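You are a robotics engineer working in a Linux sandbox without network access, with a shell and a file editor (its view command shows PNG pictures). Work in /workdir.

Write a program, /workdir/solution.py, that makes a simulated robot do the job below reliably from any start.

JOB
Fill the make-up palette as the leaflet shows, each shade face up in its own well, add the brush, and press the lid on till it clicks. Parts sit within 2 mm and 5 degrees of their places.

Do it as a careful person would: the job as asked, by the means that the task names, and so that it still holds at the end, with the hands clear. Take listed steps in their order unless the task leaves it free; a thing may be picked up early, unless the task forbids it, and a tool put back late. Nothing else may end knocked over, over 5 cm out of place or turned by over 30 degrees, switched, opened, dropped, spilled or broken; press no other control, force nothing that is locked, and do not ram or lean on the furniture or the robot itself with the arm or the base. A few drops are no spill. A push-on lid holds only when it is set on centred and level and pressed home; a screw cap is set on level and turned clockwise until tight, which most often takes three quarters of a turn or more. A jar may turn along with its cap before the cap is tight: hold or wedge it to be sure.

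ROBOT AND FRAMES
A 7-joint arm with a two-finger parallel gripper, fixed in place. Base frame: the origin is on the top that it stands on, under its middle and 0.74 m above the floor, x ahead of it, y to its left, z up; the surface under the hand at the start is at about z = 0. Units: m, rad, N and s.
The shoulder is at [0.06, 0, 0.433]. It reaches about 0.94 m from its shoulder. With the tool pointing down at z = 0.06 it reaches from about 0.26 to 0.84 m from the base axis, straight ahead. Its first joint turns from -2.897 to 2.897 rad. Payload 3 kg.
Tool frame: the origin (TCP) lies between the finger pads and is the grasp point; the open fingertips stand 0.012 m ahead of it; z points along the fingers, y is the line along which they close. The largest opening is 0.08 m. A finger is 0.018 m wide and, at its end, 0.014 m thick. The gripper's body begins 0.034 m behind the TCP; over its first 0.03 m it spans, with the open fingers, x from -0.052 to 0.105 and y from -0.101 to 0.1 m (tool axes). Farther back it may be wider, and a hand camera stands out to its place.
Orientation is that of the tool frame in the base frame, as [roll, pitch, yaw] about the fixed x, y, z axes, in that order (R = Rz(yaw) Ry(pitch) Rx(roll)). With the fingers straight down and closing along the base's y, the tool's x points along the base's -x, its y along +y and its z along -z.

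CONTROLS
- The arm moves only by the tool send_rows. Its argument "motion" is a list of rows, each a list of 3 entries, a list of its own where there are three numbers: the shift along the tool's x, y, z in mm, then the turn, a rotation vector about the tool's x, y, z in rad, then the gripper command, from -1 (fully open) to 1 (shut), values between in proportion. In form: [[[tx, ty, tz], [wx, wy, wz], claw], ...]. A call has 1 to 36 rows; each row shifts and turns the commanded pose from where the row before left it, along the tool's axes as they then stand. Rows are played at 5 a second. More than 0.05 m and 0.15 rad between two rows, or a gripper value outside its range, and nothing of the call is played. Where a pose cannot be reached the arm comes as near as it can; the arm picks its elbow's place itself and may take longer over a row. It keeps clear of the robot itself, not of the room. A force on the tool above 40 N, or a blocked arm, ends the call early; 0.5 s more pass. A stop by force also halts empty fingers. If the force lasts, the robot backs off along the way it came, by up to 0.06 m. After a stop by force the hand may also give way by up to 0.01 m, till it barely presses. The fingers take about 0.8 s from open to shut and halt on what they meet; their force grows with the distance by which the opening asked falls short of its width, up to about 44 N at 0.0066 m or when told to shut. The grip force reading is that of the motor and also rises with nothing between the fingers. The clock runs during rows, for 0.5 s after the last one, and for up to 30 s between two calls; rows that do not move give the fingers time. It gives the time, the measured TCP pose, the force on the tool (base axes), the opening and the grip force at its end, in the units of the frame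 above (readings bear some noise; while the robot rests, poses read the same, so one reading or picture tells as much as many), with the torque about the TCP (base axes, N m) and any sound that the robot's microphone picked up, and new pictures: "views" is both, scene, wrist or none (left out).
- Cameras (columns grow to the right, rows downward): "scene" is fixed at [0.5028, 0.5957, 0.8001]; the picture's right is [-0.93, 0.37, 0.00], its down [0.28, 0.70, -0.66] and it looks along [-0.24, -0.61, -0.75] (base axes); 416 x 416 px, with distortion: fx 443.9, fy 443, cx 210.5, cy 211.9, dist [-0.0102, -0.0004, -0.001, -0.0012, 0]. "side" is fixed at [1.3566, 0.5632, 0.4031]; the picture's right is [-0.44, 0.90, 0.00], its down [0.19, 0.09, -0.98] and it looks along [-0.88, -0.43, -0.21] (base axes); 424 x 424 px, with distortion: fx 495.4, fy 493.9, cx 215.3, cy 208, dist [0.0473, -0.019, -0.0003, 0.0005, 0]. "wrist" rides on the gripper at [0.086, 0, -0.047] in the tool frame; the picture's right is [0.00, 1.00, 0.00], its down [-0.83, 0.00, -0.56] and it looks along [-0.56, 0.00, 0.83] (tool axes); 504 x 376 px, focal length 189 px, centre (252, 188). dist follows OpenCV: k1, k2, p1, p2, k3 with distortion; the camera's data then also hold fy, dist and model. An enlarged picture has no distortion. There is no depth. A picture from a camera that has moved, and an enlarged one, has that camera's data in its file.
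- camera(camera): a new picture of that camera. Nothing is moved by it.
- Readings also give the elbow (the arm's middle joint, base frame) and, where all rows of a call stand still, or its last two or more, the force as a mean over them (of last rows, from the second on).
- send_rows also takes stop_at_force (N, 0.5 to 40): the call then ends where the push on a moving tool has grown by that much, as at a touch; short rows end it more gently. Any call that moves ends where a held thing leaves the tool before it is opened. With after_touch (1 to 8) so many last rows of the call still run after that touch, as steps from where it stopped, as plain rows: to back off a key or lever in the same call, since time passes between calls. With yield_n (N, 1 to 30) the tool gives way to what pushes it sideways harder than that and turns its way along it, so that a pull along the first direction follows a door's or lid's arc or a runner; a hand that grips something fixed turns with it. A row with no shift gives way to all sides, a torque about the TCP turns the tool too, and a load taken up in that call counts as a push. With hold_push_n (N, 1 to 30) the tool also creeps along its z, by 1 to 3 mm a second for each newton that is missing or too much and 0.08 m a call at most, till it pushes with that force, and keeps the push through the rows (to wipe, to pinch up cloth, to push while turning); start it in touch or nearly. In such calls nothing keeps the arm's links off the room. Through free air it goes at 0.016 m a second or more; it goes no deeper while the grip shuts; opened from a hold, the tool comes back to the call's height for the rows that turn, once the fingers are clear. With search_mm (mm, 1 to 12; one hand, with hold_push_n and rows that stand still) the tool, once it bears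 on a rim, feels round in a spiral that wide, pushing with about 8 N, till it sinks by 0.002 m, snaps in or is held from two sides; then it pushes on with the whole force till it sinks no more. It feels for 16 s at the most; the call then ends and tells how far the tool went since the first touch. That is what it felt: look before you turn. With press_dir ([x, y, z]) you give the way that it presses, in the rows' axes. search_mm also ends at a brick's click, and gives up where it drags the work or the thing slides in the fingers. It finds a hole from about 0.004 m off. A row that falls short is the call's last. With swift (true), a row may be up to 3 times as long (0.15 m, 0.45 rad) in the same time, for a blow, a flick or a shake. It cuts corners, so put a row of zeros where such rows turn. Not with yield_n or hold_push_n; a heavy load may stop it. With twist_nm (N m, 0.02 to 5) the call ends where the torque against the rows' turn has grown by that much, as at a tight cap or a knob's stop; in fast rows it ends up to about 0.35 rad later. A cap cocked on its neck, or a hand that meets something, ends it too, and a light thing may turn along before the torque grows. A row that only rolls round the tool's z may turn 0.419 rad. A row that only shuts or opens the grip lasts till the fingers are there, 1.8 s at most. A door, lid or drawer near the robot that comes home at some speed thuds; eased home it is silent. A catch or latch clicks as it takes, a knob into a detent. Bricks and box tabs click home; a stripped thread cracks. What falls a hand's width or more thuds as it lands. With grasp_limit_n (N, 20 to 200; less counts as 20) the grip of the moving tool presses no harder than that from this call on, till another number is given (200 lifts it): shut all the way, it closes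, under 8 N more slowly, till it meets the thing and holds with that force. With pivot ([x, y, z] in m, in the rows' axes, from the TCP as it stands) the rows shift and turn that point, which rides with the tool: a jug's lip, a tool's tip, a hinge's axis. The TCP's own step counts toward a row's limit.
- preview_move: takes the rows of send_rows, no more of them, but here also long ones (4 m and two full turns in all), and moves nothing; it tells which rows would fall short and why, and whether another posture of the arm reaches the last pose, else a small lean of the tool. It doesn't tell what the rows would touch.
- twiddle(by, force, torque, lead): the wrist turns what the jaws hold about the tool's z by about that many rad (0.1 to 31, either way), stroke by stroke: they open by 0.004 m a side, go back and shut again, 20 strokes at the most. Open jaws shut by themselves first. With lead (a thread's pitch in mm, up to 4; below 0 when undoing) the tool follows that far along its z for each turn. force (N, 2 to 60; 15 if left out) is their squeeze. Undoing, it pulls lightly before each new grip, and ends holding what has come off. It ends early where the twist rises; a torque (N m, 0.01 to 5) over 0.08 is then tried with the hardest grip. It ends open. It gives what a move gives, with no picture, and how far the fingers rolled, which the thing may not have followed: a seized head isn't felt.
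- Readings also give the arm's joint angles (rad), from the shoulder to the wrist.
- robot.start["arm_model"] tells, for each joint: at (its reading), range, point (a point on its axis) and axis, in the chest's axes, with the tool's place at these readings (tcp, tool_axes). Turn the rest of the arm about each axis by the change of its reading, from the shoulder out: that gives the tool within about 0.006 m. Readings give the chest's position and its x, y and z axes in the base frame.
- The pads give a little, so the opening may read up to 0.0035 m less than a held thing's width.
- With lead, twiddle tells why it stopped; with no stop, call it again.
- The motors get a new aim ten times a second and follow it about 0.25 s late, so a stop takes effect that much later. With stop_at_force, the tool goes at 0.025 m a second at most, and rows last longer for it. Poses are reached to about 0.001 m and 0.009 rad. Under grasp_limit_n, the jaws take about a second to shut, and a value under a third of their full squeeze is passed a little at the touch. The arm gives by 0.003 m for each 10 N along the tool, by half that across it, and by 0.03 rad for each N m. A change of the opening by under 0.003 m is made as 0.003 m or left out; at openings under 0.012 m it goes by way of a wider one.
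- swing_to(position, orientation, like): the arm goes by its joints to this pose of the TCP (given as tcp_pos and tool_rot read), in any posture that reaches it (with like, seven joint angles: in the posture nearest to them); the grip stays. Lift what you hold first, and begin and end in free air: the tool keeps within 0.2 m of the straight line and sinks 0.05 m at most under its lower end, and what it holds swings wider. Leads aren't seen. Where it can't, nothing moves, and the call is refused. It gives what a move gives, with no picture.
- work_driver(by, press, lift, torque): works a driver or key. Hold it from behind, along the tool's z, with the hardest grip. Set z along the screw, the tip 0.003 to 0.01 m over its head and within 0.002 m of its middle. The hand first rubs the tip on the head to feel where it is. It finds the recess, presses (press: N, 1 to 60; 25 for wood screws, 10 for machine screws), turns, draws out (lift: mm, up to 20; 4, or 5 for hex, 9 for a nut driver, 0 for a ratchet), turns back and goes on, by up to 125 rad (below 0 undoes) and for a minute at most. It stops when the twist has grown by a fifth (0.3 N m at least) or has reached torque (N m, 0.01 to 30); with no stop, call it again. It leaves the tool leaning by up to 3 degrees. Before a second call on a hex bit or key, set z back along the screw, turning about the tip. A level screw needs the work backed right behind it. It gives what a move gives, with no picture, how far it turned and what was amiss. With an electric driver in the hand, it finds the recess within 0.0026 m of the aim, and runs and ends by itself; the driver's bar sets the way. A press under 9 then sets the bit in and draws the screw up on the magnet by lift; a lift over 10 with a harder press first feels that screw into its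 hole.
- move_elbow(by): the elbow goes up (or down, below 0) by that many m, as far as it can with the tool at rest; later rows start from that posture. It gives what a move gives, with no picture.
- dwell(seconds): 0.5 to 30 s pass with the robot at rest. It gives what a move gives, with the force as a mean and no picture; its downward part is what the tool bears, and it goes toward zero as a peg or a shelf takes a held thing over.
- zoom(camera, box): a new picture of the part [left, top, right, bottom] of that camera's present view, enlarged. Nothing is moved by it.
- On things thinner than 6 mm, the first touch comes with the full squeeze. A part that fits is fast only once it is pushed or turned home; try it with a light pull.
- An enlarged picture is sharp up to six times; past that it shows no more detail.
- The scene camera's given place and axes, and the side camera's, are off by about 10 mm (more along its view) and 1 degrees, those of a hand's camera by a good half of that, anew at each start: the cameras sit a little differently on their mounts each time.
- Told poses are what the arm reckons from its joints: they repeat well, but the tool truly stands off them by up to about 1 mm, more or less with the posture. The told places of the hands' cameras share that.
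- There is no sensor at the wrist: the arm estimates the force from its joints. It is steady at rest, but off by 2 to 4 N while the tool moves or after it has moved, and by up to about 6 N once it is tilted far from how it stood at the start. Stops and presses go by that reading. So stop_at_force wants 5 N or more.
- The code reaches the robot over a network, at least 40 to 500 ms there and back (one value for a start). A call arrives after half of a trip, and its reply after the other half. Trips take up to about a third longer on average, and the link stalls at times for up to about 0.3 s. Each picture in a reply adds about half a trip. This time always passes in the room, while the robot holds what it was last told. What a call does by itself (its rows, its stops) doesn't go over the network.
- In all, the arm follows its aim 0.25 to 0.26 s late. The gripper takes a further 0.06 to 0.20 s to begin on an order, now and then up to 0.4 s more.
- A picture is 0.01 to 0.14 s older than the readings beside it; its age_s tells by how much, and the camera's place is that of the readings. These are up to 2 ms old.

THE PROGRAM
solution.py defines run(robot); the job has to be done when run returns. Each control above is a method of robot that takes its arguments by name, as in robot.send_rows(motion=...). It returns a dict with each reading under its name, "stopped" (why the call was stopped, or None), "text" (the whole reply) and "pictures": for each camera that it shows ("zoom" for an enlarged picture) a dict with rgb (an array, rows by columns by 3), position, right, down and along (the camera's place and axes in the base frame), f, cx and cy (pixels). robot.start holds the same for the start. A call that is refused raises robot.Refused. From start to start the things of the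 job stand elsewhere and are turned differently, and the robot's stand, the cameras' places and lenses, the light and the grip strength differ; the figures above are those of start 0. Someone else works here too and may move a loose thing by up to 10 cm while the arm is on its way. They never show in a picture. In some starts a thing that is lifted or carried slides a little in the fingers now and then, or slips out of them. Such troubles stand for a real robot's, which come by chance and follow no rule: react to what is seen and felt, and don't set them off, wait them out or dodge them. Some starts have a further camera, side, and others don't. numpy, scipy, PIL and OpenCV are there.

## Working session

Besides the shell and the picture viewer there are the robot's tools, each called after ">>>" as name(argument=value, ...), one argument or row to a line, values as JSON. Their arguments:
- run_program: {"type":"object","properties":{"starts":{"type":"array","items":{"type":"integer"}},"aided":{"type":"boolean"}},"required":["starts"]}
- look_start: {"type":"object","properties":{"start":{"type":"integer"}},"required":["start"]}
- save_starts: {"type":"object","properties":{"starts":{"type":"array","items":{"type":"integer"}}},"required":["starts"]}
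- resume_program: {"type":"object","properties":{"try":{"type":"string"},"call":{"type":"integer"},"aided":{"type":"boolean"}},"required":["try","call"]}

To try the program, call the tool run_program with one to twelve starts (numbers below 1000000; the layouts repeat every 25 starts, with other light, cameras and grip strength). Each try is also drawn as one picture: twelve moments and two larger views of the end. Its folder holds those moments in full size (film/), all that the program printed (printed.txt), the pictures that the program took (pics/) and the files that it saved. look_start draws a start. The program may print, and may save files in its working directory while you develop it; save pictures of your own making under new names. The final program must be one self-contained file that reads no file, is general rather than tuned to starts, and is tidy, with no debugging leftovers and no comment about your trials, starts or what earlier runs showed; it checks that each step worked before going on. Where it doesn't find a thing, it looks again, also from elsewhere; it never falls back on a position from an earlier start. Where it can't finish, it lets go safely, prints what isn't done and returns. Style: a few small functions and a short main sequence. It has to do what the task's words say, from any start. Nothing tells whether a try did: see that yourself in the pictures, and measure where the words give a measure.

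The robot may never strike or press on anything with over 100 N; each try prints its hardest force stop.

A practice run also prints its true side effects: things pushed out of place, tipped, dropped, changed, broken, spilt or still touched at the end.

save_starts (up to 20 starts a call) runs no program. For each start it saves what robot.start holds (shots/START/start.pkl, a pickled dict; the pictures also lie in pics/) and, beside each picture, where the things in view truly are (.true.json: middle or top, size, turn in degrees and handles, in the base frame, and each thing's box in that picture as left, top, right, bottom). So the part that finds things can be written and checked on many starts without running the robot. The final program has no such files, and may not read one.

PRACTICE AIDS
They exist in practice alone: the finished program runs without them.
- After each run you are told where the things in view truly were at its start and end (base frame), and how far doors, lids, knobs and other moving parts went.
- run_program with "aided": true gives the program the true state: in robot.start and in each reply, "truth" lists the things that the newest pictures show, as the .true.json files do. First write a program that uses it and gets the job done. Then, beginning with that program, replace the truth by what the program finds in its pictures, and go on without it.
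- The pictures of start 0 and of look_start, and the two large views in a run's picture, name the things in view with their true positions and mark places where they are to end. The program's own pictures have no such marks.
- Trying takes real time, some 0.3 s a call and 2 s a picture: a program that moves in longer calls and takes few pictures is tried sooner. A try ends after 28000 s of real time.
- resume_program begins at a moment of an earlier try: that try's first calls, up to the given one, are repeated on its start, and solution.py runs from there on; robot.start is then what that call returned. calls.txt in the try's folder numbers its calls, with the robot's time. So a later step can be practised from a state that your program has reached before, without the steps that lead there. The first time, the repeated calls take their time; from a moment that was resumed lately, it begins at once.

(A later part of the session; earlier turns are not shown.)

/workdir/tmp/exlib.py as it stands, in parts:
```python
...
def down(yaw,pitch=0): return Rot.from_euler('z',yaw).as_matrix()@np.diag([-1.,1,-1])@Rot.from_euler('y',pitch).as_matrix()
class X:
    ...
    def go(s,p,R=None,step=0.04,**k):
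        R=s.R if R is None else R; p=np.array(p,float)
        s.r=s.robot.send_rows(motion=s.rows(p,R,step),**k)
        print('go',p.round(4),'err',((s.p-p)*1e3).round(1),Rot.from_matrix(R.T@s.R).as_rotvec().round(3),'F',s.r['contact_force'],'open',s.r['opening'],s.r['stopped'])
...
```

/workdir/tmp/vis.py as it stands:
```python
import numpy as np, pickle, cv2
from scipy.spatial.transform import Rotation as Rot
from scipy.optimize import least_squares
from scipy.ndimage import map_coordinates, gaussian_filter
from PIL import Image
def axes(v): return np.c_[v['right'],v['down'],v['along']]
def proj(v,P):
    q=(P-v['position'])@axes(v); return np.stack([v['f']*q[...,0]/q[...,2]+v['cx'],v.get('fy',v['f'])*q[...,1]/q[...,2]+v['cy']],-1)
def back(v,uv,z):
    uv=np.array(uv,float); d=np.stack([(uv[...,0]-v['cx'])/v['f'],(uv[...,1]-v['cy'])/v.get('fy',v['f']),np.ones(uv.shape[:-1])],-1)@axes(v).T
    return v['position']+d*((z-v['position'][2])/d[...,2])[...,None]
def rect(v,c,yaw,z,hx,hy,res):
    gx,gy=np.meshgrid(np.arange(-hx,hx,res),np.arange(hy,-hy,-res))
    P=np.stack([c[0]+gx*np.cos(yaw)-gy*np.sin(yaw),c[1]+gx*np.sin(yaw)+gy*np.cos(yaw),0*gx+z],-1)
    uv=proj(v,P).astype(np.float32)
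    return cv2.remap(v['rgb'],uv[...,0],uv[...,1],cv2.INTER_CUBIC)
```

View /workdir/tmp/m.png

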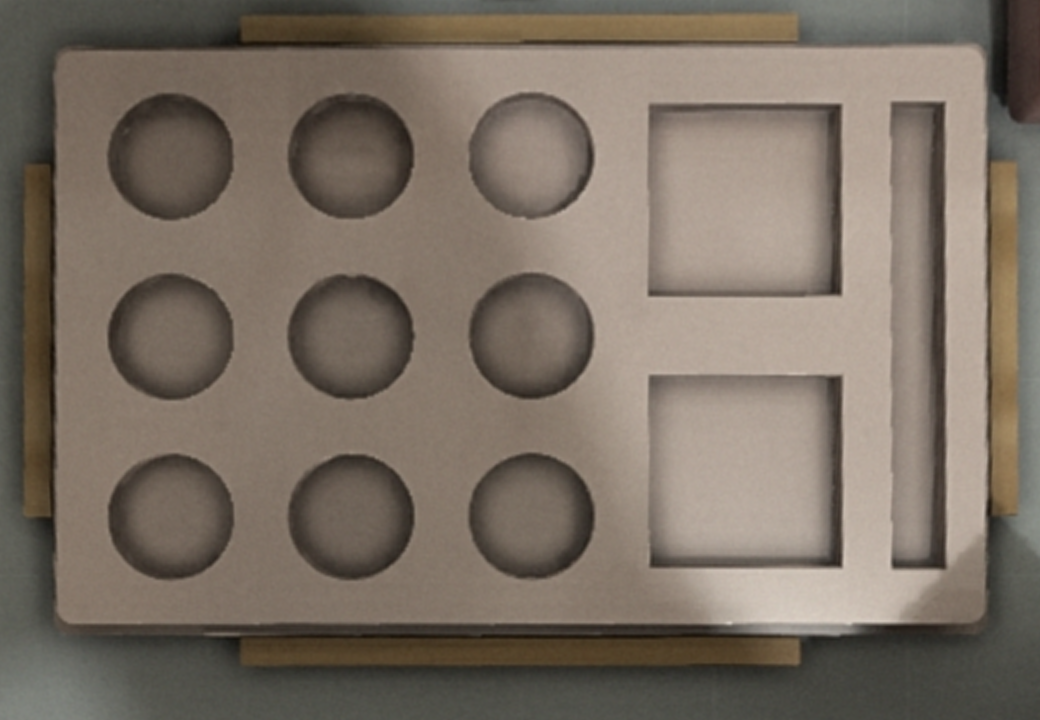

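```bash
cd /workdir/tmp; cat > ba.py <<'E'
from vis import *
import sys
L=pickle.load(open('../runs/005_start0/log.pkl','rb'))
V=[L[f'case{i}'] for i in range(6)]
g0=np.array([-87.5,45,45,15.7,32,80,10,58,92.5,106,58])
def model(g):
    P=[];N=[]
    a=np.linspace(0,2*np.pi,40,endpoint=False); n=np.c_[np.cos(a),np.sin(a)]
    for i in range(3):
        for j in (-1,0,1):
            P.append([g[0]+g[1]*i,g[2]*j]+g[3]*n);N.append(n)
    for x0,x1,y0,y1 in [(g[4],g[5],g[6],g[7]),(g[4],g[5],-g[7],-g[6]),(g[8],g[9],-g[10],g[10])]:
        t=np.linspace(.12,.88,16)
        for A,B,n in [((x0,y0),(x1,y0),(0,-1)),((x0,y1),(x1,y1),(0,1)),((x0,y0),(x0,y1),(-1,0)),((x1,y0),(x1,y1),(1,0))]:
            P.append(np.array(A)+t[:,None]*(np.array(B)-A));N.append(np.tile(n,(16,1)))
    P=np.vstack(P)/1e3;N=np.vstack(N)
    return np.c_[P,0*P[:,0]],np.c_[N,0*P[:,0]]
def cam(v,m,e):
    A=axes(v); w=dict(v); w['position']=v['position']+A@m[:3]+e[:3]; A=Rot.from_rotvec(e[3:]).as_matrix()@A@Rot.from_rotvec(m[3:6]).as_matrix()
    w['right'],w['down'],w['along']=A.T; return w
def world(P,c): 
    R=Rot.from_euler('z',c[3]).as_matrix(); return P@R.T+c[:3]
def edges(w,P,P2,rng,off):
    uv=proj(w,P); T=np.cross(P2-P,[0,0,1]); t=proj(w,P+T)-uv; n=np.c_[-t[:,1],t[:,0]]; n/=np.linalg.norm(n,axis=1)[:,None]
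    n*=np.sign(((proj(w,P2)-uv)*n).sum(1))[:,None]
    G=gaussian_filter(np.log(w['rgb'].astype(float).mean(2)+10),0.7) if 0 else gaussian_filter(w['rgb'].astype(float).mean(2),0.7)
    s=np.arange(-rng,rng+.01,.25); q=uv[:,None]+s[None,:,None]*n[:,None]
    I=map_coordinates(G,[q[...,1]-off,q[...,0]-off],order=3,mode='nearest')
    d=np.gradient(I,axis=1); k=d[:,1:-1].argmax(1)+1; r=np.arange(len(k))
    a,b,c=d[r,k-1],d[r,k],d[r,k+1]; sub=np.clip(0.5*(a-c)/(a-2*b+c-1e-9),-1,1)
    ok=(b>0.6)&(uv[:,0]>rng+2)&(uv[:,0]<502-rng)&(uv[:,1]>rng+2)&(uv[:,1]<374-rng)&(k>1)&(k<len(s)-2)
    return uv+n*(s[k]+sub*.25)[:,None],n,ok
x=np.r_[0.294,-0.082,0.032,np.radians(-135),np.zeros(6),g0/1e3,np.zeros(36)]
for rng in (14,8,4,2.5,2.5):
    P,N=model(x[10:21]*1e3); obs=[]
    for i,v in enumerate(V):
        obs.append(edges(cam(v,x[4:10],x[21+6*i:27+6*i]),world(P,x),world(P+N*1e-4,x),rng,0.5))
    def res(x,split=False):
        P,N=model(x[10:21]*1e3); W=world(P,x); out=[]
        for i,(v,(uv,n,ok)) in enumerate(zip(V,obs)):
            out.append((((proj(cam(v,x[4:10],x[21+6*i:27+6*i]),W)-uv)*n).sum(1))[ok])
        if split: return out
        e=x[21:].reshape(6,6)
        return np.concatenate(out+[(e[:,:3]/0.0003).ravel()*.3,(e[:,3:]/0.001).ravel()*.3,[(x[10]+0.0875)*1e5,(x[11]-0.045)*1e6]])
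    x=least_squares(res,x,loss='soft_l1',f_scale=0.4,x_scale=1e-3).x
    print(rng,[f'{np.median(abs(r)):.2f}/{len(r)}' for r in res(x,True)])
print((x[:3]*1e3).round(2),np.degrees(x[3]));print('mount',(x[4:7]*1e3).round(2),x[7:10].round(4));print((x[10:21]*1e3).round(2));print((x[21:].reshape(6,6)*1e3).round(2))
E
python3 ba.py
```

```text
14 ['0.37/552', '0.38/551', '0.38/525', '0.46/523', '0.54/466', '0.46/517']
8 ['0.10/552', '0.11/552', '0.09/543', '0.10/552', '0.09/528', '0.08/531']
4 ['0.09/552', '0.11/552', '0.09/547', '0.10/552', '0.08/529', '0.08/532']
2.5 ['0.09/547', '0.11/552', '0.09/549', '0.10/552', '0.08/529', '0.08/532']
2.5 ['0.09/547', '0.11/552', '0.09/549', '0.10/552', '0.08/529', '0.08/532']
[293.01 -81.33  29.3 ] -135.1365735673857
mount [-1.2  -8.49  2.04] [-0.0025  0.0046  0.0041]
[-87.5   45.    45.01  15.71  31.68  79.72   9.72  57.77  91.93 105.39
  58.19]
[[ 0.31 -0.13  0.76 -1.89  0.36 -0.12]
 [ 0.16 -0.22 -0.66 -0.13  0.34 -0.15]
 [-0.17  0.25  0.26  0.27  0.34  0.15]
 [-0.18  0.5   0.55 -0.27  0.58 -0.3 ]
 [-0.16 -0.27 -0.74  0.34  0.49  0.16]
 [ 0.07  0.01 -0.23 -0.44  1.1   0.24]]
```

```bash
cd /workdir; cat > tmp/ex2.py <<'E'
def run(robot):
    x=X(robot)
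    def rel(d,n=1,w=(0,0,0),extra=0):
        p0=x.p;R0=x.R
        x.r=robot.send_rows(motion=[[list(R0.T@np.array(d,float)/n),list(np.array(w,float)/n),x.g]]*n+[[[0,0,0],[0,0,0],x.g]]*extra)
        a=x.p;Ra=x.R
        x.r=robot.dwell(seconds=0.5)
        print('rel',d,n,extra,'got',((a-p0)*1e3).round(1),'then',((x.p-p0)*1e3).round(1),(Rot.from_matrix(R0.T@x.R).as_rotvec()*1e3).round(0),x.r['contact_force'])
    R=down(0.0)
    x.go([0.38,0,0.25],R)
    x.go([0.38,0,0.08],R)
    rel([0,0,0]);rel([0,0,0],extra=5)
    for d in (0.2,0.2,0.5,0.5,1,1,-0.2,-0.5,-0.5,-1,-1,2,-2): rel([d,0,0])
    for d in (0.2,0.2,0.5,0.5,1,1,-0.2,-0.5,-0.5,-1,-1,2,-2): rel([0,d,0])
    for n,e in ((1,0),(3,0),(3,4),(8,0)):
        rel([0,0,-12],n,extra=e);rel([0,0,12],n,extra=e)
    for k in range(6): rel([0,0,-2])
    for w in (0.003,0.005,0.01,-0.005,-0.01): rel([0,0,0],w=(0,w,0))
    for w in (0.003,0.005,0.01,-0.005,-0.01): rel([0,0,0],w=(0,0,w))
    print(x.r['text'])
    print(robot.zoom(camera='wrist',box=[200,200,300,300])['text'])
E
cat tmp/exlib.py tmp/ex2.py > solution.py
```

```text
(no output)
```

>>> run_program(
  starts=[0],
)

```text
start 0: the program ran to its end; ended at 138 s after 107 calls; force stops 0; side effects: none; picture: runs/006_start0/film.png
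truly, at the start (base frame, m): white eyeshadow pan middle [0.447, 0.25, 0.024], turned 131.0 degrees; gold eyeshadow pan middle [0.485, -0.027, 0.024], turned 139.0 degrees; orange eyeshadow pan middle [0.256, 0.12, 0.006], turned -126.0 degrees; pink eyeshadow pan middle [0.501, 0.115, 0.024], turned 178.0 degrees; purple eyeshadow pan middle [0.398, 0.224, 0.014], turned -144.0 degrees; brown eyeshadow pan middle [0.21, 0.052, 0.006], turned -156.0 degrees; teal eyeshadow pan middle [0.452, 0.176, 0.024], turned -177.0 degrees; blue eyeshadow pan middle [0.532, 0.182, 0.024], turned 114.0 degrees; black eyeshadow pan middle [0.567, 0.007, 0.024], turned -105.0 degrees; berry blusher pan middle [0.05, -0.22, 0.023], turned -137.0 degrees; peach blusher pan middle [0.107, -0.163, 0.023], turned -134.0 degrees; small eyeshadow brush middle [0.447, -0.168, 0.024], turned -128.0 degrees; clear palette lid middle [0.214, -0.346, 0.036], turned -135.0 degrees; palette leaflet middle [0.524, -0.311, 0.133], turned -135.0 degrees; palette work board middle [0.322, -0.11, 0.013], turned -135.0 degrees; empty palette case middle [0.294, -0.082, 0.025], turned -135.0 degrees
truly, at the end (base frame, m): white eyeshadow pan middle [0.447, 0.25, 0.024], turned 131.0 degrees; gold eyeshadow pan middle [0.485, -0.027, 0.024], turned 139.0 degrees; orange eyeshadow pan middle [0.256, 0.12, 0.006], turned -126.0 degrees; pink eyeshadow pan middle [0.501, 0.115, 0.024], turned 178.0 degrees; purple eyeshadow pan middle [0.398, 0.224, 0.014], turned -144.0 degrees; brown eyeshadow pan middle [0.21, 0.052, 0.006], turned -156.0 degrees; teal eyeshadow pan middle [0.452, 0.176, 0.024], turned -177.0 degrees; blue eyeshadow pan middle [0.532, 0.182, 0.024], turned 114.0 degrees;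 black eyeshadow pan middle [0.567, 0.007, 0.024], turned -105.0 degrees; berry blusher pan middle [0.05, -0.22, 0.023], turned -137.0 degrees; peach blusher pan middle [0.107, -0.163, 0.023], turned -134.0 degrees; small eyeshadow brush middle [0.447, -0.168, 0.024], turned -128.0 degrees; clear palette lid middle [0.214, -0.346, 0.036], turned -135.0 degrees; empty palette case middle [0.294, -0.082, 0.025], turned -135.0 degrees; palette work board middle [0.322, -0.11, 0.013], turned -135.0 degrees; palette leaflet middle [0.524, -0.311, 0.133], turned -135.0 degrees
2] 1 0 got [-0.1  0.2 12. ] then [-0.1  0.2 11.8] [0. 0. 0.] [0.9, -1.9, 0.8]
rel [0, 0, -12] 3 0 got [  0.5  -0.6 -11.4] then [  0.4  -0.5 -11.3] [0. 0. 0.] [1.2, -1.9, 1.6]
rel [0, 0, 12] 3 0 got [-0.2  0.4 11. ] then [ 0.1  0.4 11.2] [0. 0. 0.] [2.5, -2.3, -0.5]
rel [0, 0, -12] 3 4 got [ -0.1  -0.1 -11.6] then [ -0.1  -0.1 -11.6] [0. 0. 0.] [3.3, -2.3, 1.4]
rel [0, 0, 12] 3 4 got [-0.3  0.2 12. ] then [-0.3  0.2 12.1] [0. 0. 0.] [3.4, -1.5, 1.1]
rel [0, 0, -12] 8 0 got [  0.3  -0.3 -12.1] then [  0.3  -0.2 -11.9] [0. 0. 0.] [3.6, -0.2, 0.5]
rel [0, 0, 12] 8 0 got [-0.1  0.1 11.8] then [-0.2  0.2 11.7] [0. 0. 0.] [2.1, -0.9, -0.9]
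rel [0, 0, -2] 1 0 got [-0.1 -0.1 -2.2] then [ 0.  -0.2 -2.1] [0. 0. 0.] [2.1, -1.1, -0.4]
rel [0, 0, -2] 1 0 got [-0.1  0.3 -1.9] then [ 0.1  0.2 -1.7] [0. 0. 0.] [1.9, -1.1, -0.8]
rel [0, 0, -2] 1 0 got [ 0.   0.1 -2.4] then [ 0.   0.1 -2.3] [0. 0. 0.] [1.8, -0.9, 0.2]
rel [0, 0, -2] 1 0 got [ 0.3 -0.3 -1.9] then [ 0.2 -0.2 -1.9] [0. 0. 0.] [2.2, -0.9, -0.2]
rel [0, 0, -2] 1 0 got [-0.3 -0.1 -2.2] then [-0.2  0.  -2. ] [0. 0. 0.] [2.1, -1.1, -0.4]
rel [0, 0, -2] 1 0 got [ 0.1  0.2 -2.3] then [ 0.1  0.2 -2.2] [0. 0. 0.] [1.4, -1.5, 0.1]
rel [0, 0, 0] 1 0 got [0. 0. 0.] then [0. 0. 0.] [0. 0. 0.] [1.3, -1.5, 0.1]
rel [0, 0, 0] 1 0 got [ 0.2  0.1 -0.1] then [ 0.1  0.1 -0.1] [ 4. 12. -1.] [1.4, -1.2, -0.4]
rel [0, 0, 0] 1 0 got [0.3 0.1 0. ] then [ 0.1 -0.1  0. ] [-2.  7.  1.] [1.0, 0.3, -1.2]
rel [0, 0, 0] 1 0 got [-0.3  0.  -0.1] then [-0.1  0.1  0. ] [ 2. -7. -1.] [0.9, 0.9, -1.3]
rel [0, 0, 0] 1 0 got [-0.1 -0.1  0. ] then [-0.1  0.  -0.1] [ 4. -8.  1.] [0.4, 0.3, -0.3]
rel [0, 0, 0] 1 0 got [0. 0. 0.] then [0. 0. 0.] [0. 0. 0.] [0.4, 0.3, -0.3]
rel [0, 0, 0] 1 0 got [0. 0. 0.] then [0. 0. 0.] [-0.  0.  8.] [0.6, 0.6, -0.4]
rel [0, 0, 0] 1 0 got [ 0.   0.  -0.1] then [0. 0. 0.] [-0. -1.  9.] [0.3, 0.4, -0.6]
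rel [0, 0, 0] 1 0 got [0. 0. 0.] then [0. 0. 0.] [0. 0. 0.] [0.3, 0.4, -0.5]
rel [0, 0, 0] 1 0 got [ 0.   0.  -0.1] then [ 0.   0.  -0.1] [ -1.   1. -14.] [-0.2, -0.4, -0.4]
t: 137.4
tcp_pos: [0.3809, 0.0008, 0.0675]
tool_rot: [3.141, -0.004, 3.138]
contact_force: [-0.2, -0.4, -0.4]
mean force: [-0.25, -0.39, -0.46]
torque: [-0.06, -0.07, 0.21]
opening: 0.0799
gripper_force: 0.0
joint angles: [0.105, 0.536, -0.246, 2.775, -0.688, -0.195, 0.574]
elbow: [0.2911, 0.004, 0.6641]
chest position: [-0.0, -0.0001, 0.433]
chest axes: [[1.0, 0.0, 0.0], [0.0, 1.0, 0.0], [0.0, 0.0, 1.0]]
3.76 times; it has an f, cx and cy of its own
```

```bash
cd /workdir; cat runs/006*/printed.txt
```

```text
go [0.38 0.   0.25] err [-0.3  0.1  0.2] [0.004 0.    0.001] F [1.2, -0.9, -0.7] open 0.0799 None
go [0.38 0.   0.08] err [ 0.5 -0.3  0. ] [-0.009  0.002  0.002] F [1.6, -1.3, -1.6] open 0.0799 None
rel [0, 0, 0] 1 0 got [0.2 0.2 0.2] then [0.2 0.2 0.2] [ 1. -2. -1.] [1.4, -1.5, -1.6]
rel [0, 0, 0] 1 5 got [0. 0. 0.] then [0. 0. 0.] [0. 0. 0.] [1.5, -1.5, -1.7]
rel [0.2, 0, 0] 1 0 got [0. 0. 0.] then [0. 0. 0.] [0. 0. 0.] [1.5, -1.5, -1.6]
rel [0.2, 0, 0] 1 0 got [0. 0. 0.] then [0. 0. 0.] [0. 0. 0.] [1.4, -1.5, -1.6]
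rel [0.5, 0, 0] 1 0 got [ 0.   0.  -0.1] then [ 0.   0.  -0.1] [0. 0. 0.] [1.4, -1.5, -1.5]
rel [0.5, 0, 0] 1 0 got [1.3 0.5 0.3] then [1.4 0.5 0.4] [0. 0. 0.] [0.6, -1.5, -0.8]
rel [1, 0, 0] 1 0 got [ 0.8 -0.2 -0.1] then [ 0.8 -0.3  0. ] [0. 0. 0.] [0.4, -1.5, -0.9]
rel [1, 0, 0] 1 0 got [ 1.2 -0.2 -0.2] then [ 1.2 -0.3 -0.2] [0. 0. 0.] [0.1, -0.6, -1.3]
rel [-0.2, 0, 0] 1 0 got [0. 0. 0.] then [0.  0.1 0. ] [0. 0. 0.] [0.1, -0.7, -1.3]
rel [-0.5, 0, 0] 1 0 got [-1.   0.4  0. ] then [-1.   0.4  0. ] [0. 0. 0.] [0.8, -1.0, -1.3]
rel [-0.5, 0, 0] 1 0 got [0. 0. 0.] then [0. 0. 0.] [0. 0. 0.] [0.8, -1.0, -1.4]
rel [-1, 0, 0] 1 0 got [-0.9  0.  -0.1] then [-0.9  0.1 -0.1] [0. 0. 0.] [0.8, -1.1, -1.4]
rel [-1, 0, 0] 1 0 got [-1.3 -0.4  0.2] then [-1.3 -0.5  0.1] [0. 0. 0.] [1.5, -1.1, -0.8]
rel [2, 0, 0] 1 0 got [ 1.5  0.1 -0.3] then [ 1.6  0.1 -0.2] [0. 0. 0.] [1.6, -1.5, -0.7]
rel [-2, 0, 0] 1 0 got [-1.6  0.6  0. ] then [-1.7  0.6  0. ] [0. 0. 0.] [1.9, -2.3, -0.4]
rel [0, 0.2, 0] 1 0 got [0. 0. 0.] then [0. 0. 0.] [0. 0. 0.] [2.0, -2.2, -0.5]
rel [0, 0.2, 0] 1 0 got [0. 0. 0.] then [0. 0. 0.] [0. 0. 0.] [2.0, -2.3, -0.4]
rel [0, 0.5, 0] 1 0 got [0. 0. 0.] then [0. 0. 0.] [0. 0. 0.] [1.9, -2.3, -0.5]
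rel [0, 0.5, 0] 1 0 got [-0.3  1.2  0.2] then [-0.3  1.1  0.1] [0. 0. 0.] [1.5, -1.8, -0.5]
rel [0, 1, 0] 1 0 got [0.3 0.9 0. ] then [0.4 0.9 0. ] [0. 0. 0.] [1.6, -1.4, -0.5]
rel [0, 1, 0] 1 0 got [ 0.4  1.2 -0.2] then [ 0.4  1.1 -0.2] [0. 0. 0.] [1.6, -1.5, -0.4]
rel [0, -0.2, 0] 1 0 got [0. 0. 0.] then [0. 0. 0.] [0. 0. 0.] [1.7, -1.4, -0.3]
rel [0, -0.5, 0] 1 0 got [-0.3 -1.2  0. ] then [-0.3 -1.2  0. ] [0. 0. 0.] [1.5, -1.6, -0.4]
rel [0, -0.5, 0] 1 0 got [0. 0. 0.] then [0. 0. 0.] [0. 0. 0.] [1.5, -1.6, -0.4]
rel [0, -1, 0] 1 0 got [-0.5 -0.7  0. ] then [-0.5 -0.7  0. ] [0. 0. 0.] [1.4, -1.9, -0.1]
rel [0, -1, 0] 1 0 got [ 0.6 -1.4  0.1] then [ 0.6 -1.3  0.1] [0. 0. 0.] [1.6, -1.6, -0.9]
rel [0, 2, 0] 1 0 got [-0.7  1.6 -0.1] then [-0.7  1.6 -0.1] [0. 0. 0.] [1.6, -2.0, -0.4]
rel [0, -2, 0] 1 0 got [ 0.3 -1.9  0. ] then [ 0.2 -1.8  0. ] [0. 0. 0.] [1.8, -1.6, -1.4]
rel [0, 0, -12] 1 0 got [  0.1  -0.1 -12.2] then [  0.    0.1 -12. ] [0. 0. 0.] [1.8, -1.2, 0.8]
rel [0, 0, 12] 1 0 got [-0.1  0.2 12. ] then [-0.1  0.2 11.8] [0. 0. 0.] [0.9, -1.9, 0.8]
rel [0, 0, -12] 3 0 got [  0.5  -0.6 -11.4] then [  0.4  -0.5 -11.3] [0. 0. 0.] [1.2, -1.9, 1.6]
rel [0, 0, 12] 3 0 got [-0.2  0.4 11. ] then [ 0.1  0.4 11.2] [0. 0. 0.] [2.5, -2.3, -0.5]
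rel [0, 0, -12] 3 4 got [ -0.1  -0.1 -11.6] then [ -0.1  -0.1 -11.6] [0. 0. 0.] [3.3, -2.3, 1.4]
rel [0, 0, 12] 3 4 got [-0.3  0.2 12. ] then [-0.3  0.2 12.1] [0. 0. 0.] [3.4, -1.5, 1.1]
rel [0, 0, -12] 8 0 got [  0.3  -0.3 -12.1] then [  0.3  -0.2 -11.9] [0. 0. 0.] [3.6, -0.2, 0.5]
rel [0, 0, 12] 8 0 got [-0.1  0.1 11.8] then [-0.2  0.2 11.7] [0. 0. 0.] [2.1, -0.9, -0.9]
rel [0, 0, -2] 1 0 got [-0.1 -0.1 -2.2] then [ 0.  -0.2 -2.1] [0. 0. 0.] [2.1, -1.1, -0.4]
rel [0, 0, -2] 1 0 got [-0.1  0.3 -1.9] then [ 0.1  0.2 -1.7] [0. 0. 0.] [1.9, -1.1, -0.8]
rel [0, 0, -2] 1 0 got [ 0.   0.1 -2.4] then [ 0.   0.1 -2.3] [0. 0. 0.] [1.8, -0.9, 0.2]
rel [0, 0, -2] 1 0 got [ 0.3 -0.3 -1.9] then [ 0.2 -0.2 -1.9] [0. 0. 0.] [2.2, -0.9, -0.2]
rel [0, 0, -2] 1 0 got [-0.3 -0.1 -2.2] then [-0.2  0.  -2. ] [0. 0. 0.] [2.1, -1.1, -0.4]
rel [0, 0, -2] 1 0 got [ 0.1  0.2 -2.3] then [ 0.1  0.2 -2.2] [0. 0. 0.] [1.4, -1.5, 0.1]
rel [0, 0, 0] 1 0 got [0. 0. 0.] then [0. 0. 0.] [0. 0. 0.] [1.3, -1.5, 0.1]
rel [0, 0, 0] 1 0 got [ 0.2  0.1 -0.1] then [ 0.1  0.1 -0.1] [ 4. 12. -1.] [1.4, -1.2, -0.4]
rel [0, 0, 0] 1 0 got [0.3 0.1 0. ] then [ 0.1 -0.1  0. ] [-2.  7.  1.] [1.0, 0.3, -1.2]
rel [0, 0, 0] 1 0 got [-0.3  0.  -0.1] then [-0.1  0.1  0. ] [ 2. -7. -1.] [0.9, 0.9, -1.3]
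rel [0, 0, 0] 1 0 got [-0.1 -0.1  0. ] then [-0.1  0.  -0.1] [ 4. -8.  1.] [0.4, 0.3, -0.3]
rel [0, 0, 0] 1 0 got [0. 0. 0.] then [0. 0. 0.] [0. 0. 0.] [0.4, 0.3, -0.3]
rel [0, 0, 0] 1 0 got [0. 0. 0.] then [0. 0. 0.] [-0.  0.  8.] [0.6, 0.6, -0.4]
rel [0, 0, 0] 1 0 got [ 0.   0.  -0.1] then [0. 0. 0.] [-0. -1.  9.] [0.3, 0.4, -0.6]
rel [0, 0, 0] 1 0 got [0. 0. 0.] then [0. 0. 0.] [0. 0. 0.] [0.3, 0.4, -0.5]
rel [0, 0, 0] 1 0 got [ 0.   0.  -0.1] then [ 0.   0.  -0.1] [ -1.   1. -14.] [-0.2, -0.4, -0.4]
t: 137.4
tcp_pos: [0.3809, 0.0008, 0.0675]
tool_rot: [3.141, -0.004, 3.138]
contact_force: [-0.2, -0.4, -0.4]
mean force: [-0.25, -0.39, -0.46]
torque: [-0.06, -0.07, 0.21]
opening: 0.0799
gripper_force: 0.0
joint angles: [0.105, 0.536, -0.246, 2.775, -0.688, -0.195, 0.574]
elbow: [0.2911, 0.004, 0.6641]
chest position: [-0.0, -0.0001, 0.433]
chest axes: [[1.0, 0.0, 0.0], [0.0, 1.0, 0.0], [0.0, 0.0, 1.0]]
3.76 times; it has an f, cx and cy of its own
```

```bash
cd /workdir; cat > tmp/ex3.py <<'E'
import time
def run(robot):
    x=X(robot)
    x.go([0.42,0,0.25],down(0))
    def prev(P,yaw,pitch):
        rows=[];p0=x.p;R0=x.R
        b=np.arctan2(P[1],P[0]-0.06)
        R=down(yaw,pitch); out=np.array([np.cos(b),np.sin(b),0])
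        r=np.hypot(P[0]-.06,P[1])
        mid=np.array([.06,0,0.2])+out*np.clip(r,0.36,0.6)
        for p,Rk in [(mid,down(yaw/2)),(mid,down(yaw)),(mid,R),(P-0.07*R[:,2],R),(P,R)]:
            w=Rot.from_matrix(R0.T@Rk).as_rotvec()
            rows.append([list(R0.T@(p-p0)*1e3),list(w),-0.3]); p0,R0=p,Rk
        t=robot.preview_move(motion=rows)['text']
        return t
    seen=set()
    for name,P in [('A',[0.107,-0.163,0.035]),('C',[0.191,0.01,0.035]),('B',[0.20,0.05,0.018]),('far',[0.785,-0.35,0.018])]:
        P=np.array(P); b=np.degrees(np.arctan2(P[1],P[0]-0.06))
        print(name,'bearing',b)
        for dy in (-90,-45,0,45,90,135,180):
            line=''
            for pt in (-20,0,15,25,35,45,55):
                sg=1 if abs(dy)<=90 else -1
                t=prev(P,np.radians(b+dy),np.radians(pt*sg))
                c='ok ' if 'fall short' not in t else ('B' if 'body' in t else 'J' if 'joint' in t else 'R')+('x' if 'no clear' in t or 'no posture' in t else 'p')+t.split('row ')[1][0]
                if c not in seen: seen.add(c); print('   ',c,t)
                line+=f'{pt*sg:4d}:{c} '
            print(f'{dy:5d}',line)
E
cat tmp/exlib.py tmp/ex3.py > solution.py
```

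```text
(no output)
```

>>> run_program(
  starts=[0],
)

```text
start 0: the program ran to its end; ended at 73 s after 197 calls; force stops 0; side effects: none; picture: runs/007_start0/film.png
truly, at the start (base frame, m): white eyeshadow pan middle [0.447, 0.25, 0.024], turned 131.0 degrees; gold eyeshadow pan middle [0.485, -0.027, 0.024], turned 139.0 degrees; orange eyeshadow pan middle [0.256, 0.12, 0.006], turned -126.0 degrees; pink eyeshadow pan middle [0.501, 0.115, 0.024], turned 178.0 degrees; purple eyeshadow pan middle [0.398, 0.224, 0.014], turned -144.0 degrees; brown eyeshadow pan middle [0.21, 0.052, 0.006], turned -156.0 degrees; teal eyeshadow pan middle [0.452, 0.176, 0.024], turned -177.0 degrees; blue eyeshadow pan middle [0.532, 0.182, 0.024], turned 114.0 degrees; black eyeshadow pan middle [0.567, 0.007, 0.024], turned -105.0 degrees; berry blusher pan middle [0.05, -0.22, 0.023], turned -137.0 degrees; peach blusher pan middle [0.107, -0.163, 0.023], turned -134.0 degrees; small eyeshadow brush middle [0.447, -0.168, 0.024], turned -128.0 degrees; clear palette lid middle [0.214, -0.346, 0.036], turned -135.0 degrees; palette leaflet middle [0.524, -0.311, 0.133], turned -135.0 degrees; palette work board middle [0.322, -0.11, 0.013], turned -135.0 degrees; empty palette case middle [0.294, -0.082, 0.025], turned -135.0 degrees
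truly, at the end (base frame, m): white eyeshadow pan middle [0.447, 0.25, 0.024], turned 131.0 degrees; gold eyeshadow pan middle [0.485, -0.027, 0.024], turned 139.0 degrees; orange eyeshadow pan middle [0.256, 0.12, 0.006], turned -126.0 degrees; pink eyeshadow pan middle [0.501, 0.115, 0.024], turned 178.0 degrees; purple eyeshadow pan middle [0.398, 0.224, 0.014], turned -144.0 degrees; brown eyeshadow pan middle [0.21, 0.052, 0.006], turned -156.0 degrees; teal eyeshadow pan middle [0.452, 0.176, 0.024], turned -177.0 degrees; blue eyeshadow pan middle [0.532, 0.182, 0.024], turned 114.0 degrees; black eyeshadow pan middle [0.567, 0.007, 0.024], turned -105.0 degrees; berry blusher pan middle [0.05, -0.22, 0.023], turned -137.0 degrees; peach blusher pan middle [0.107, -0.163, 0.023], turned -134.0 degrees; small eyeshadow brush middle [0.447, -0.168, 0.024], turned -128.0 degrees; clear palette lid middle [0.214, -0.346, 0.036], turned -135.0 degrees; empty palette case middle [0.294, -0.082, 0.025], turned -135.0 degrees; palette work board middle [0.322, -0.11, 0.013], turned -135.0 degrees; palette leaflet middle [0.524, -0.311, 0.133], turned -135.0 degrees
25:Bx5   35:Bx5   45:ok    55:ok  
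    0  -20:Bx4    0:Bx4   15:Bx5   25:ok    35:ok    45:ok    55:ok  
   45  -20:Bx4    0:Bx4   15:Bx4   25:Bx4   35:Bx5   45:Bx5   55:ok  
   90  -20:Bx4    0:Bx4   15:Bx4   25:Bx4   35:Bx4   45:Bx4   55:Bx4 
    Jx4 would fall short: row 4, 5 (row 4: joint 4, 7 at its end (1 is at the shoulder); short by 0.012 m and 0.0 rad; no clear posture reaches the last pose from here; it does with the tool turned by [0.506, 0.14, 0.0] rad about the base axes)
  135   20:Bx4    0:Jx4  -15:Bx5  -25:Bx5  -35:Bx5  -45:ok   -55:ok  
  180   20:Bx4    0:Bx4  -15:Bx5  -25:ok   -35:ok   -45:ok   -55:ok  
C bearing 4.3652577350279325
  -90  -20:Bx4    0:Bx4   15:Bx4   25:Bx4   35:Bx4   45:Bx4   55:Bx4 
  -45  -20:Bx4    0:Bx4   15:Jx4   25:Bx5   35:Bx5   45:Bx5   55:ok  
    0  -20:Bx4    0:Bx4   15:Bx4   25:Bx4   35:Bx5   45:ok    55:ok  
   45  -20:Bx4    0:Bx4   15:Bx4   25:Bx5   35:Bx5   45:Bx5   55:Bx5 
   90  -20:Bx4    0:Bx4   15:Bx4   25:Bx4   35:Bx4   45:Bx4   55:Bx4 
  135   20:Bx4    0:Jx4  -15:Jx4  -25:Bx5  -35:Bx5  -45:Bx5  -55:ok  
    Jp4 would fall short: row 4, 5 (row 4: joint 4, 7 at its end (1 is at the shoulder); short by 0.07 m and 0.0 rad; another posture of the arm reaches the last pose)
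  180   20:Bx4    0:Jx4  -15:Jp4  -25:ok   -35:ok   -45:ok   -55:ok  
B bearing 19.65382405805331
  -90  -20:Bx4    0:Bx4   15:Bx4   25:Bx4   35:Bx4   45:Bx4   55:Bx4 
  -45  -20:Bx4    0:Bx4   15:Bx4   25:ok    35:ok    45:ok    55:ok  
    0  -20:Bx4    0:Bx4   15:Bx4   25:Bx5   35:ok    45:ok    55:ok  
   45  -20:Bx4    0:Bx4   15:Bx5   25:Bx5   35:Bx4   45:Bx4   55:Bx5 
   90  -20:Bx4    0:Bx4   15:Bx4   25:Bx4   35:Bx4   45:Bx4   55:Bx4 
  135   20:Bx4    0:Jx4  -15:ok   -25:ok   -35:ok   -45:ok   -55:ok  
  180   20:Bx4    0:Bx4  -15:ok   -25:ok   -35:ok   -45:ok   -55:ok  
far bearing -25.76932762433871
    Rx4 would fall short: row 4, 5 (row 4: the arm is stretched; short by 0.02 m and 0.0 rad; no clear posture reaches the last pose from here)
  -90  -20:Rx4    0:Rx4   15:Rx4   25:Rx4   35:Rx4   45:Rx4   55:Rx4 
  -45  -20:ok     0:Rx4   15:Rx4   25:Rx4   35:Rx4   45:Rx4   55:Rx4 
    0  -20:ok     0:Rx4   15:Rx4   25:Rx4   35:Rx4   45:Rx4   55:Rx4 
   45  -20:ok     0:Rx4   15:Rx4   25:Rx4   35:Rx4   45:Rx4   55:Rx4 
   90  -20:Rx4    0:Rx4   15:Rx4   25:Rx4   35:Rx4   45:Rx4   55:Rx4 
  135   20:ok     0:Rx4  -15:Rx4  -25:Rx4  -35:Rx4  -45:Rx4  -55:Rx4 
  180   20:ok     0:Rx4  -15:Rx4  -25:Rx4  -35:Rx4  -45:Rx4  -55:Rx4
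```

```bash
cd /workdir; cat runs/007*/printed.txt
```

```text
go [0.42 0.   0.25] err [-0.2 -0.3 -0.1] [ 0.002  0.002 -0.002] F [1.0, -0.4, -0.5] open 0.0799 None
A bearing -73.9154243416267
    Bx4 would fall short: row 4, 5 (row 4: the arm would meet the robot's body; short by 0.034 m and 0.0 rad; no clear posture reaches the last pose from here)
  -90  -20:Bx4    0:Bx4   15:Bx4   25:Bx4   35:Bx4   45:Bx4   55:Bx4 
    Bx5 would fall short: row 5 (row 5: the arm would meet the robot's body; short by 0.036 m and 0.0 rad; no clear posture reaches the last pose from here; it does with the tool turned by [0.244, 0.436, 0.14] rad about the base axes)
    ok  every row is in reach
  -45  -20:Bx4    0:Bx4   15:Bx5   25:Bx5   35:Bx5   45:ok    55:ok  
    0  -20:Bx4    0:Bx4   15:Bx5   25:ok    35:ok    45:ok    55:ok  
   45  -20:Bx4    0:Bx4   15:Bx4   25:Bx4   35:Bx5   45:Bx5   55:ok  
   90  -20:Bx4    0:Bx4   15:Bx4   25:Bx4   35:Bx4   45:Bx4   55:Bx4 
    Jx4 would fall short: row 4, 5 (row 4: joint 4, 7 at its end (1 is at the shoulder); short by 0.012 m and 0.0 rad; no clear posture reaches the last pose from here; it does with the tool turned by [0.506, 0.14, 0.0] rad about the base axes)
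  135   20:Bx4    0:Jx4  -15:Bx5  -25:Bx5  -35:Bx5  -45:ok   -55:ok  
  180   20:Bx4    0:Bx4  -15:Bx5  -25:ok   -35:ok   -45:ok   -55:ok  
C bearing 4.3652577350279325
  -90  -20:Bx4    0:Bx4   15:Bx4   25:Bx4   35:Bx4   45:Bx4   55:Bx4 
  -45  -20:Bx4    0:Bx4   15:Jx4   25:Bx5   35:Bx5   45:Bx5   55:ok  
    0  -20:Bx4    0:Bx4   15:Bx4   25:Bx4   35:Bx5   45:ok    55:ok  
   45  -20:Bx4    0:Bx4   15:Bx4   25:Bx5   35:Bx5   45:Bx5   55:Bx5 
   90  -20:Bx4    0:Bx4   15:Bx4   25:Bx4   35:Bx4   45:Bx4   55:Bx4 
  135   20:Bx4    0:Jx4  -15:Jx4  -25:Bx5  -35:Bx5  -45:Bx5  -55:ok  
    Jp4 would fall short: row 4, 5 (row 4: joint 4, 7 at its end (1 is at the shoulder); short by 0.07 m and 0.0 rad; another posture of the arm reaches the last pose)
  180   20:Bx4    0:Jx4  -15:Jp4  -25:ok   -35:ok   -45:ok   -55:ok  
B bearing 19.65382405805331
  -90  -20:Bx4    0:Bx4   15:Bx4   25:Bx4   35:Bx4   45:Bx4   55:Bx4 
  -45  -20:Bx4    0:Bx4   15:Bx4   25:ok    35:ok    45:ok    55:ok  
    0  -20:Bx4    0:Bx4   15:Bx4   25:Bx5   35:ok    45:ok    55:ok  
   45  -20:Bx4    0:Bx4   15:Bx5   25:Bx5   35:Bx4   45:Bx4   55:Bx5 
   90  -20:Bx4    0:Bx4   15:Bx4   25:Bx4   35:Bx4   45:Bx4   55:Bx4 
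  135   20:Bx4    0:Jx4  -15:ok   -25:ok   -35:ok   -45:ok   -55:ok  
  180   20:Bx4    0:Bx4  -15:ok   -25:ok   -35:ok   -45:ok   -55:ok  
far bearing -25.76932762433871
    Rx4 would fall short: row 4, 5 (row 4: the arm is stretched; short by 0.02 m and 0.0 rad; no clear posture reaches the last pose from here)
  -90  -20:Rx4    0:Rx4   15:Rx4   25:Rx4   35:Rx4   45:Rx4   55:Rx4 
  -45  -20:ok     0:Rx4   15:Rx4   25:Rx4   35:Rx4   45:Rx4   55:Rx4 
    0  -20:ok     0:Rx4   15:Rx4   25:Rx4   35:Rx4   45:Rx4   55:Rx4 
   45  -20:ok     0:Rx4   15:Rx4   25:Rx4   35:Rx4   45:Rx4   55:Rx4 
   90  -20:Rx4    0:Rx4   15:Rx4   25:Rx4   35:Rx4   45:Rx4   55:Rx4 
  135   20:ok     0:Rx4  -15:Rx4  -25:Rx4  -35:Rx4  -45:Rx4  -55:Rx4 
  180   20:ok     0:Rx4  -15:Rx4  -25:Rx4  -35:Rx4  -45:Rx4  -55:Rx4 
```

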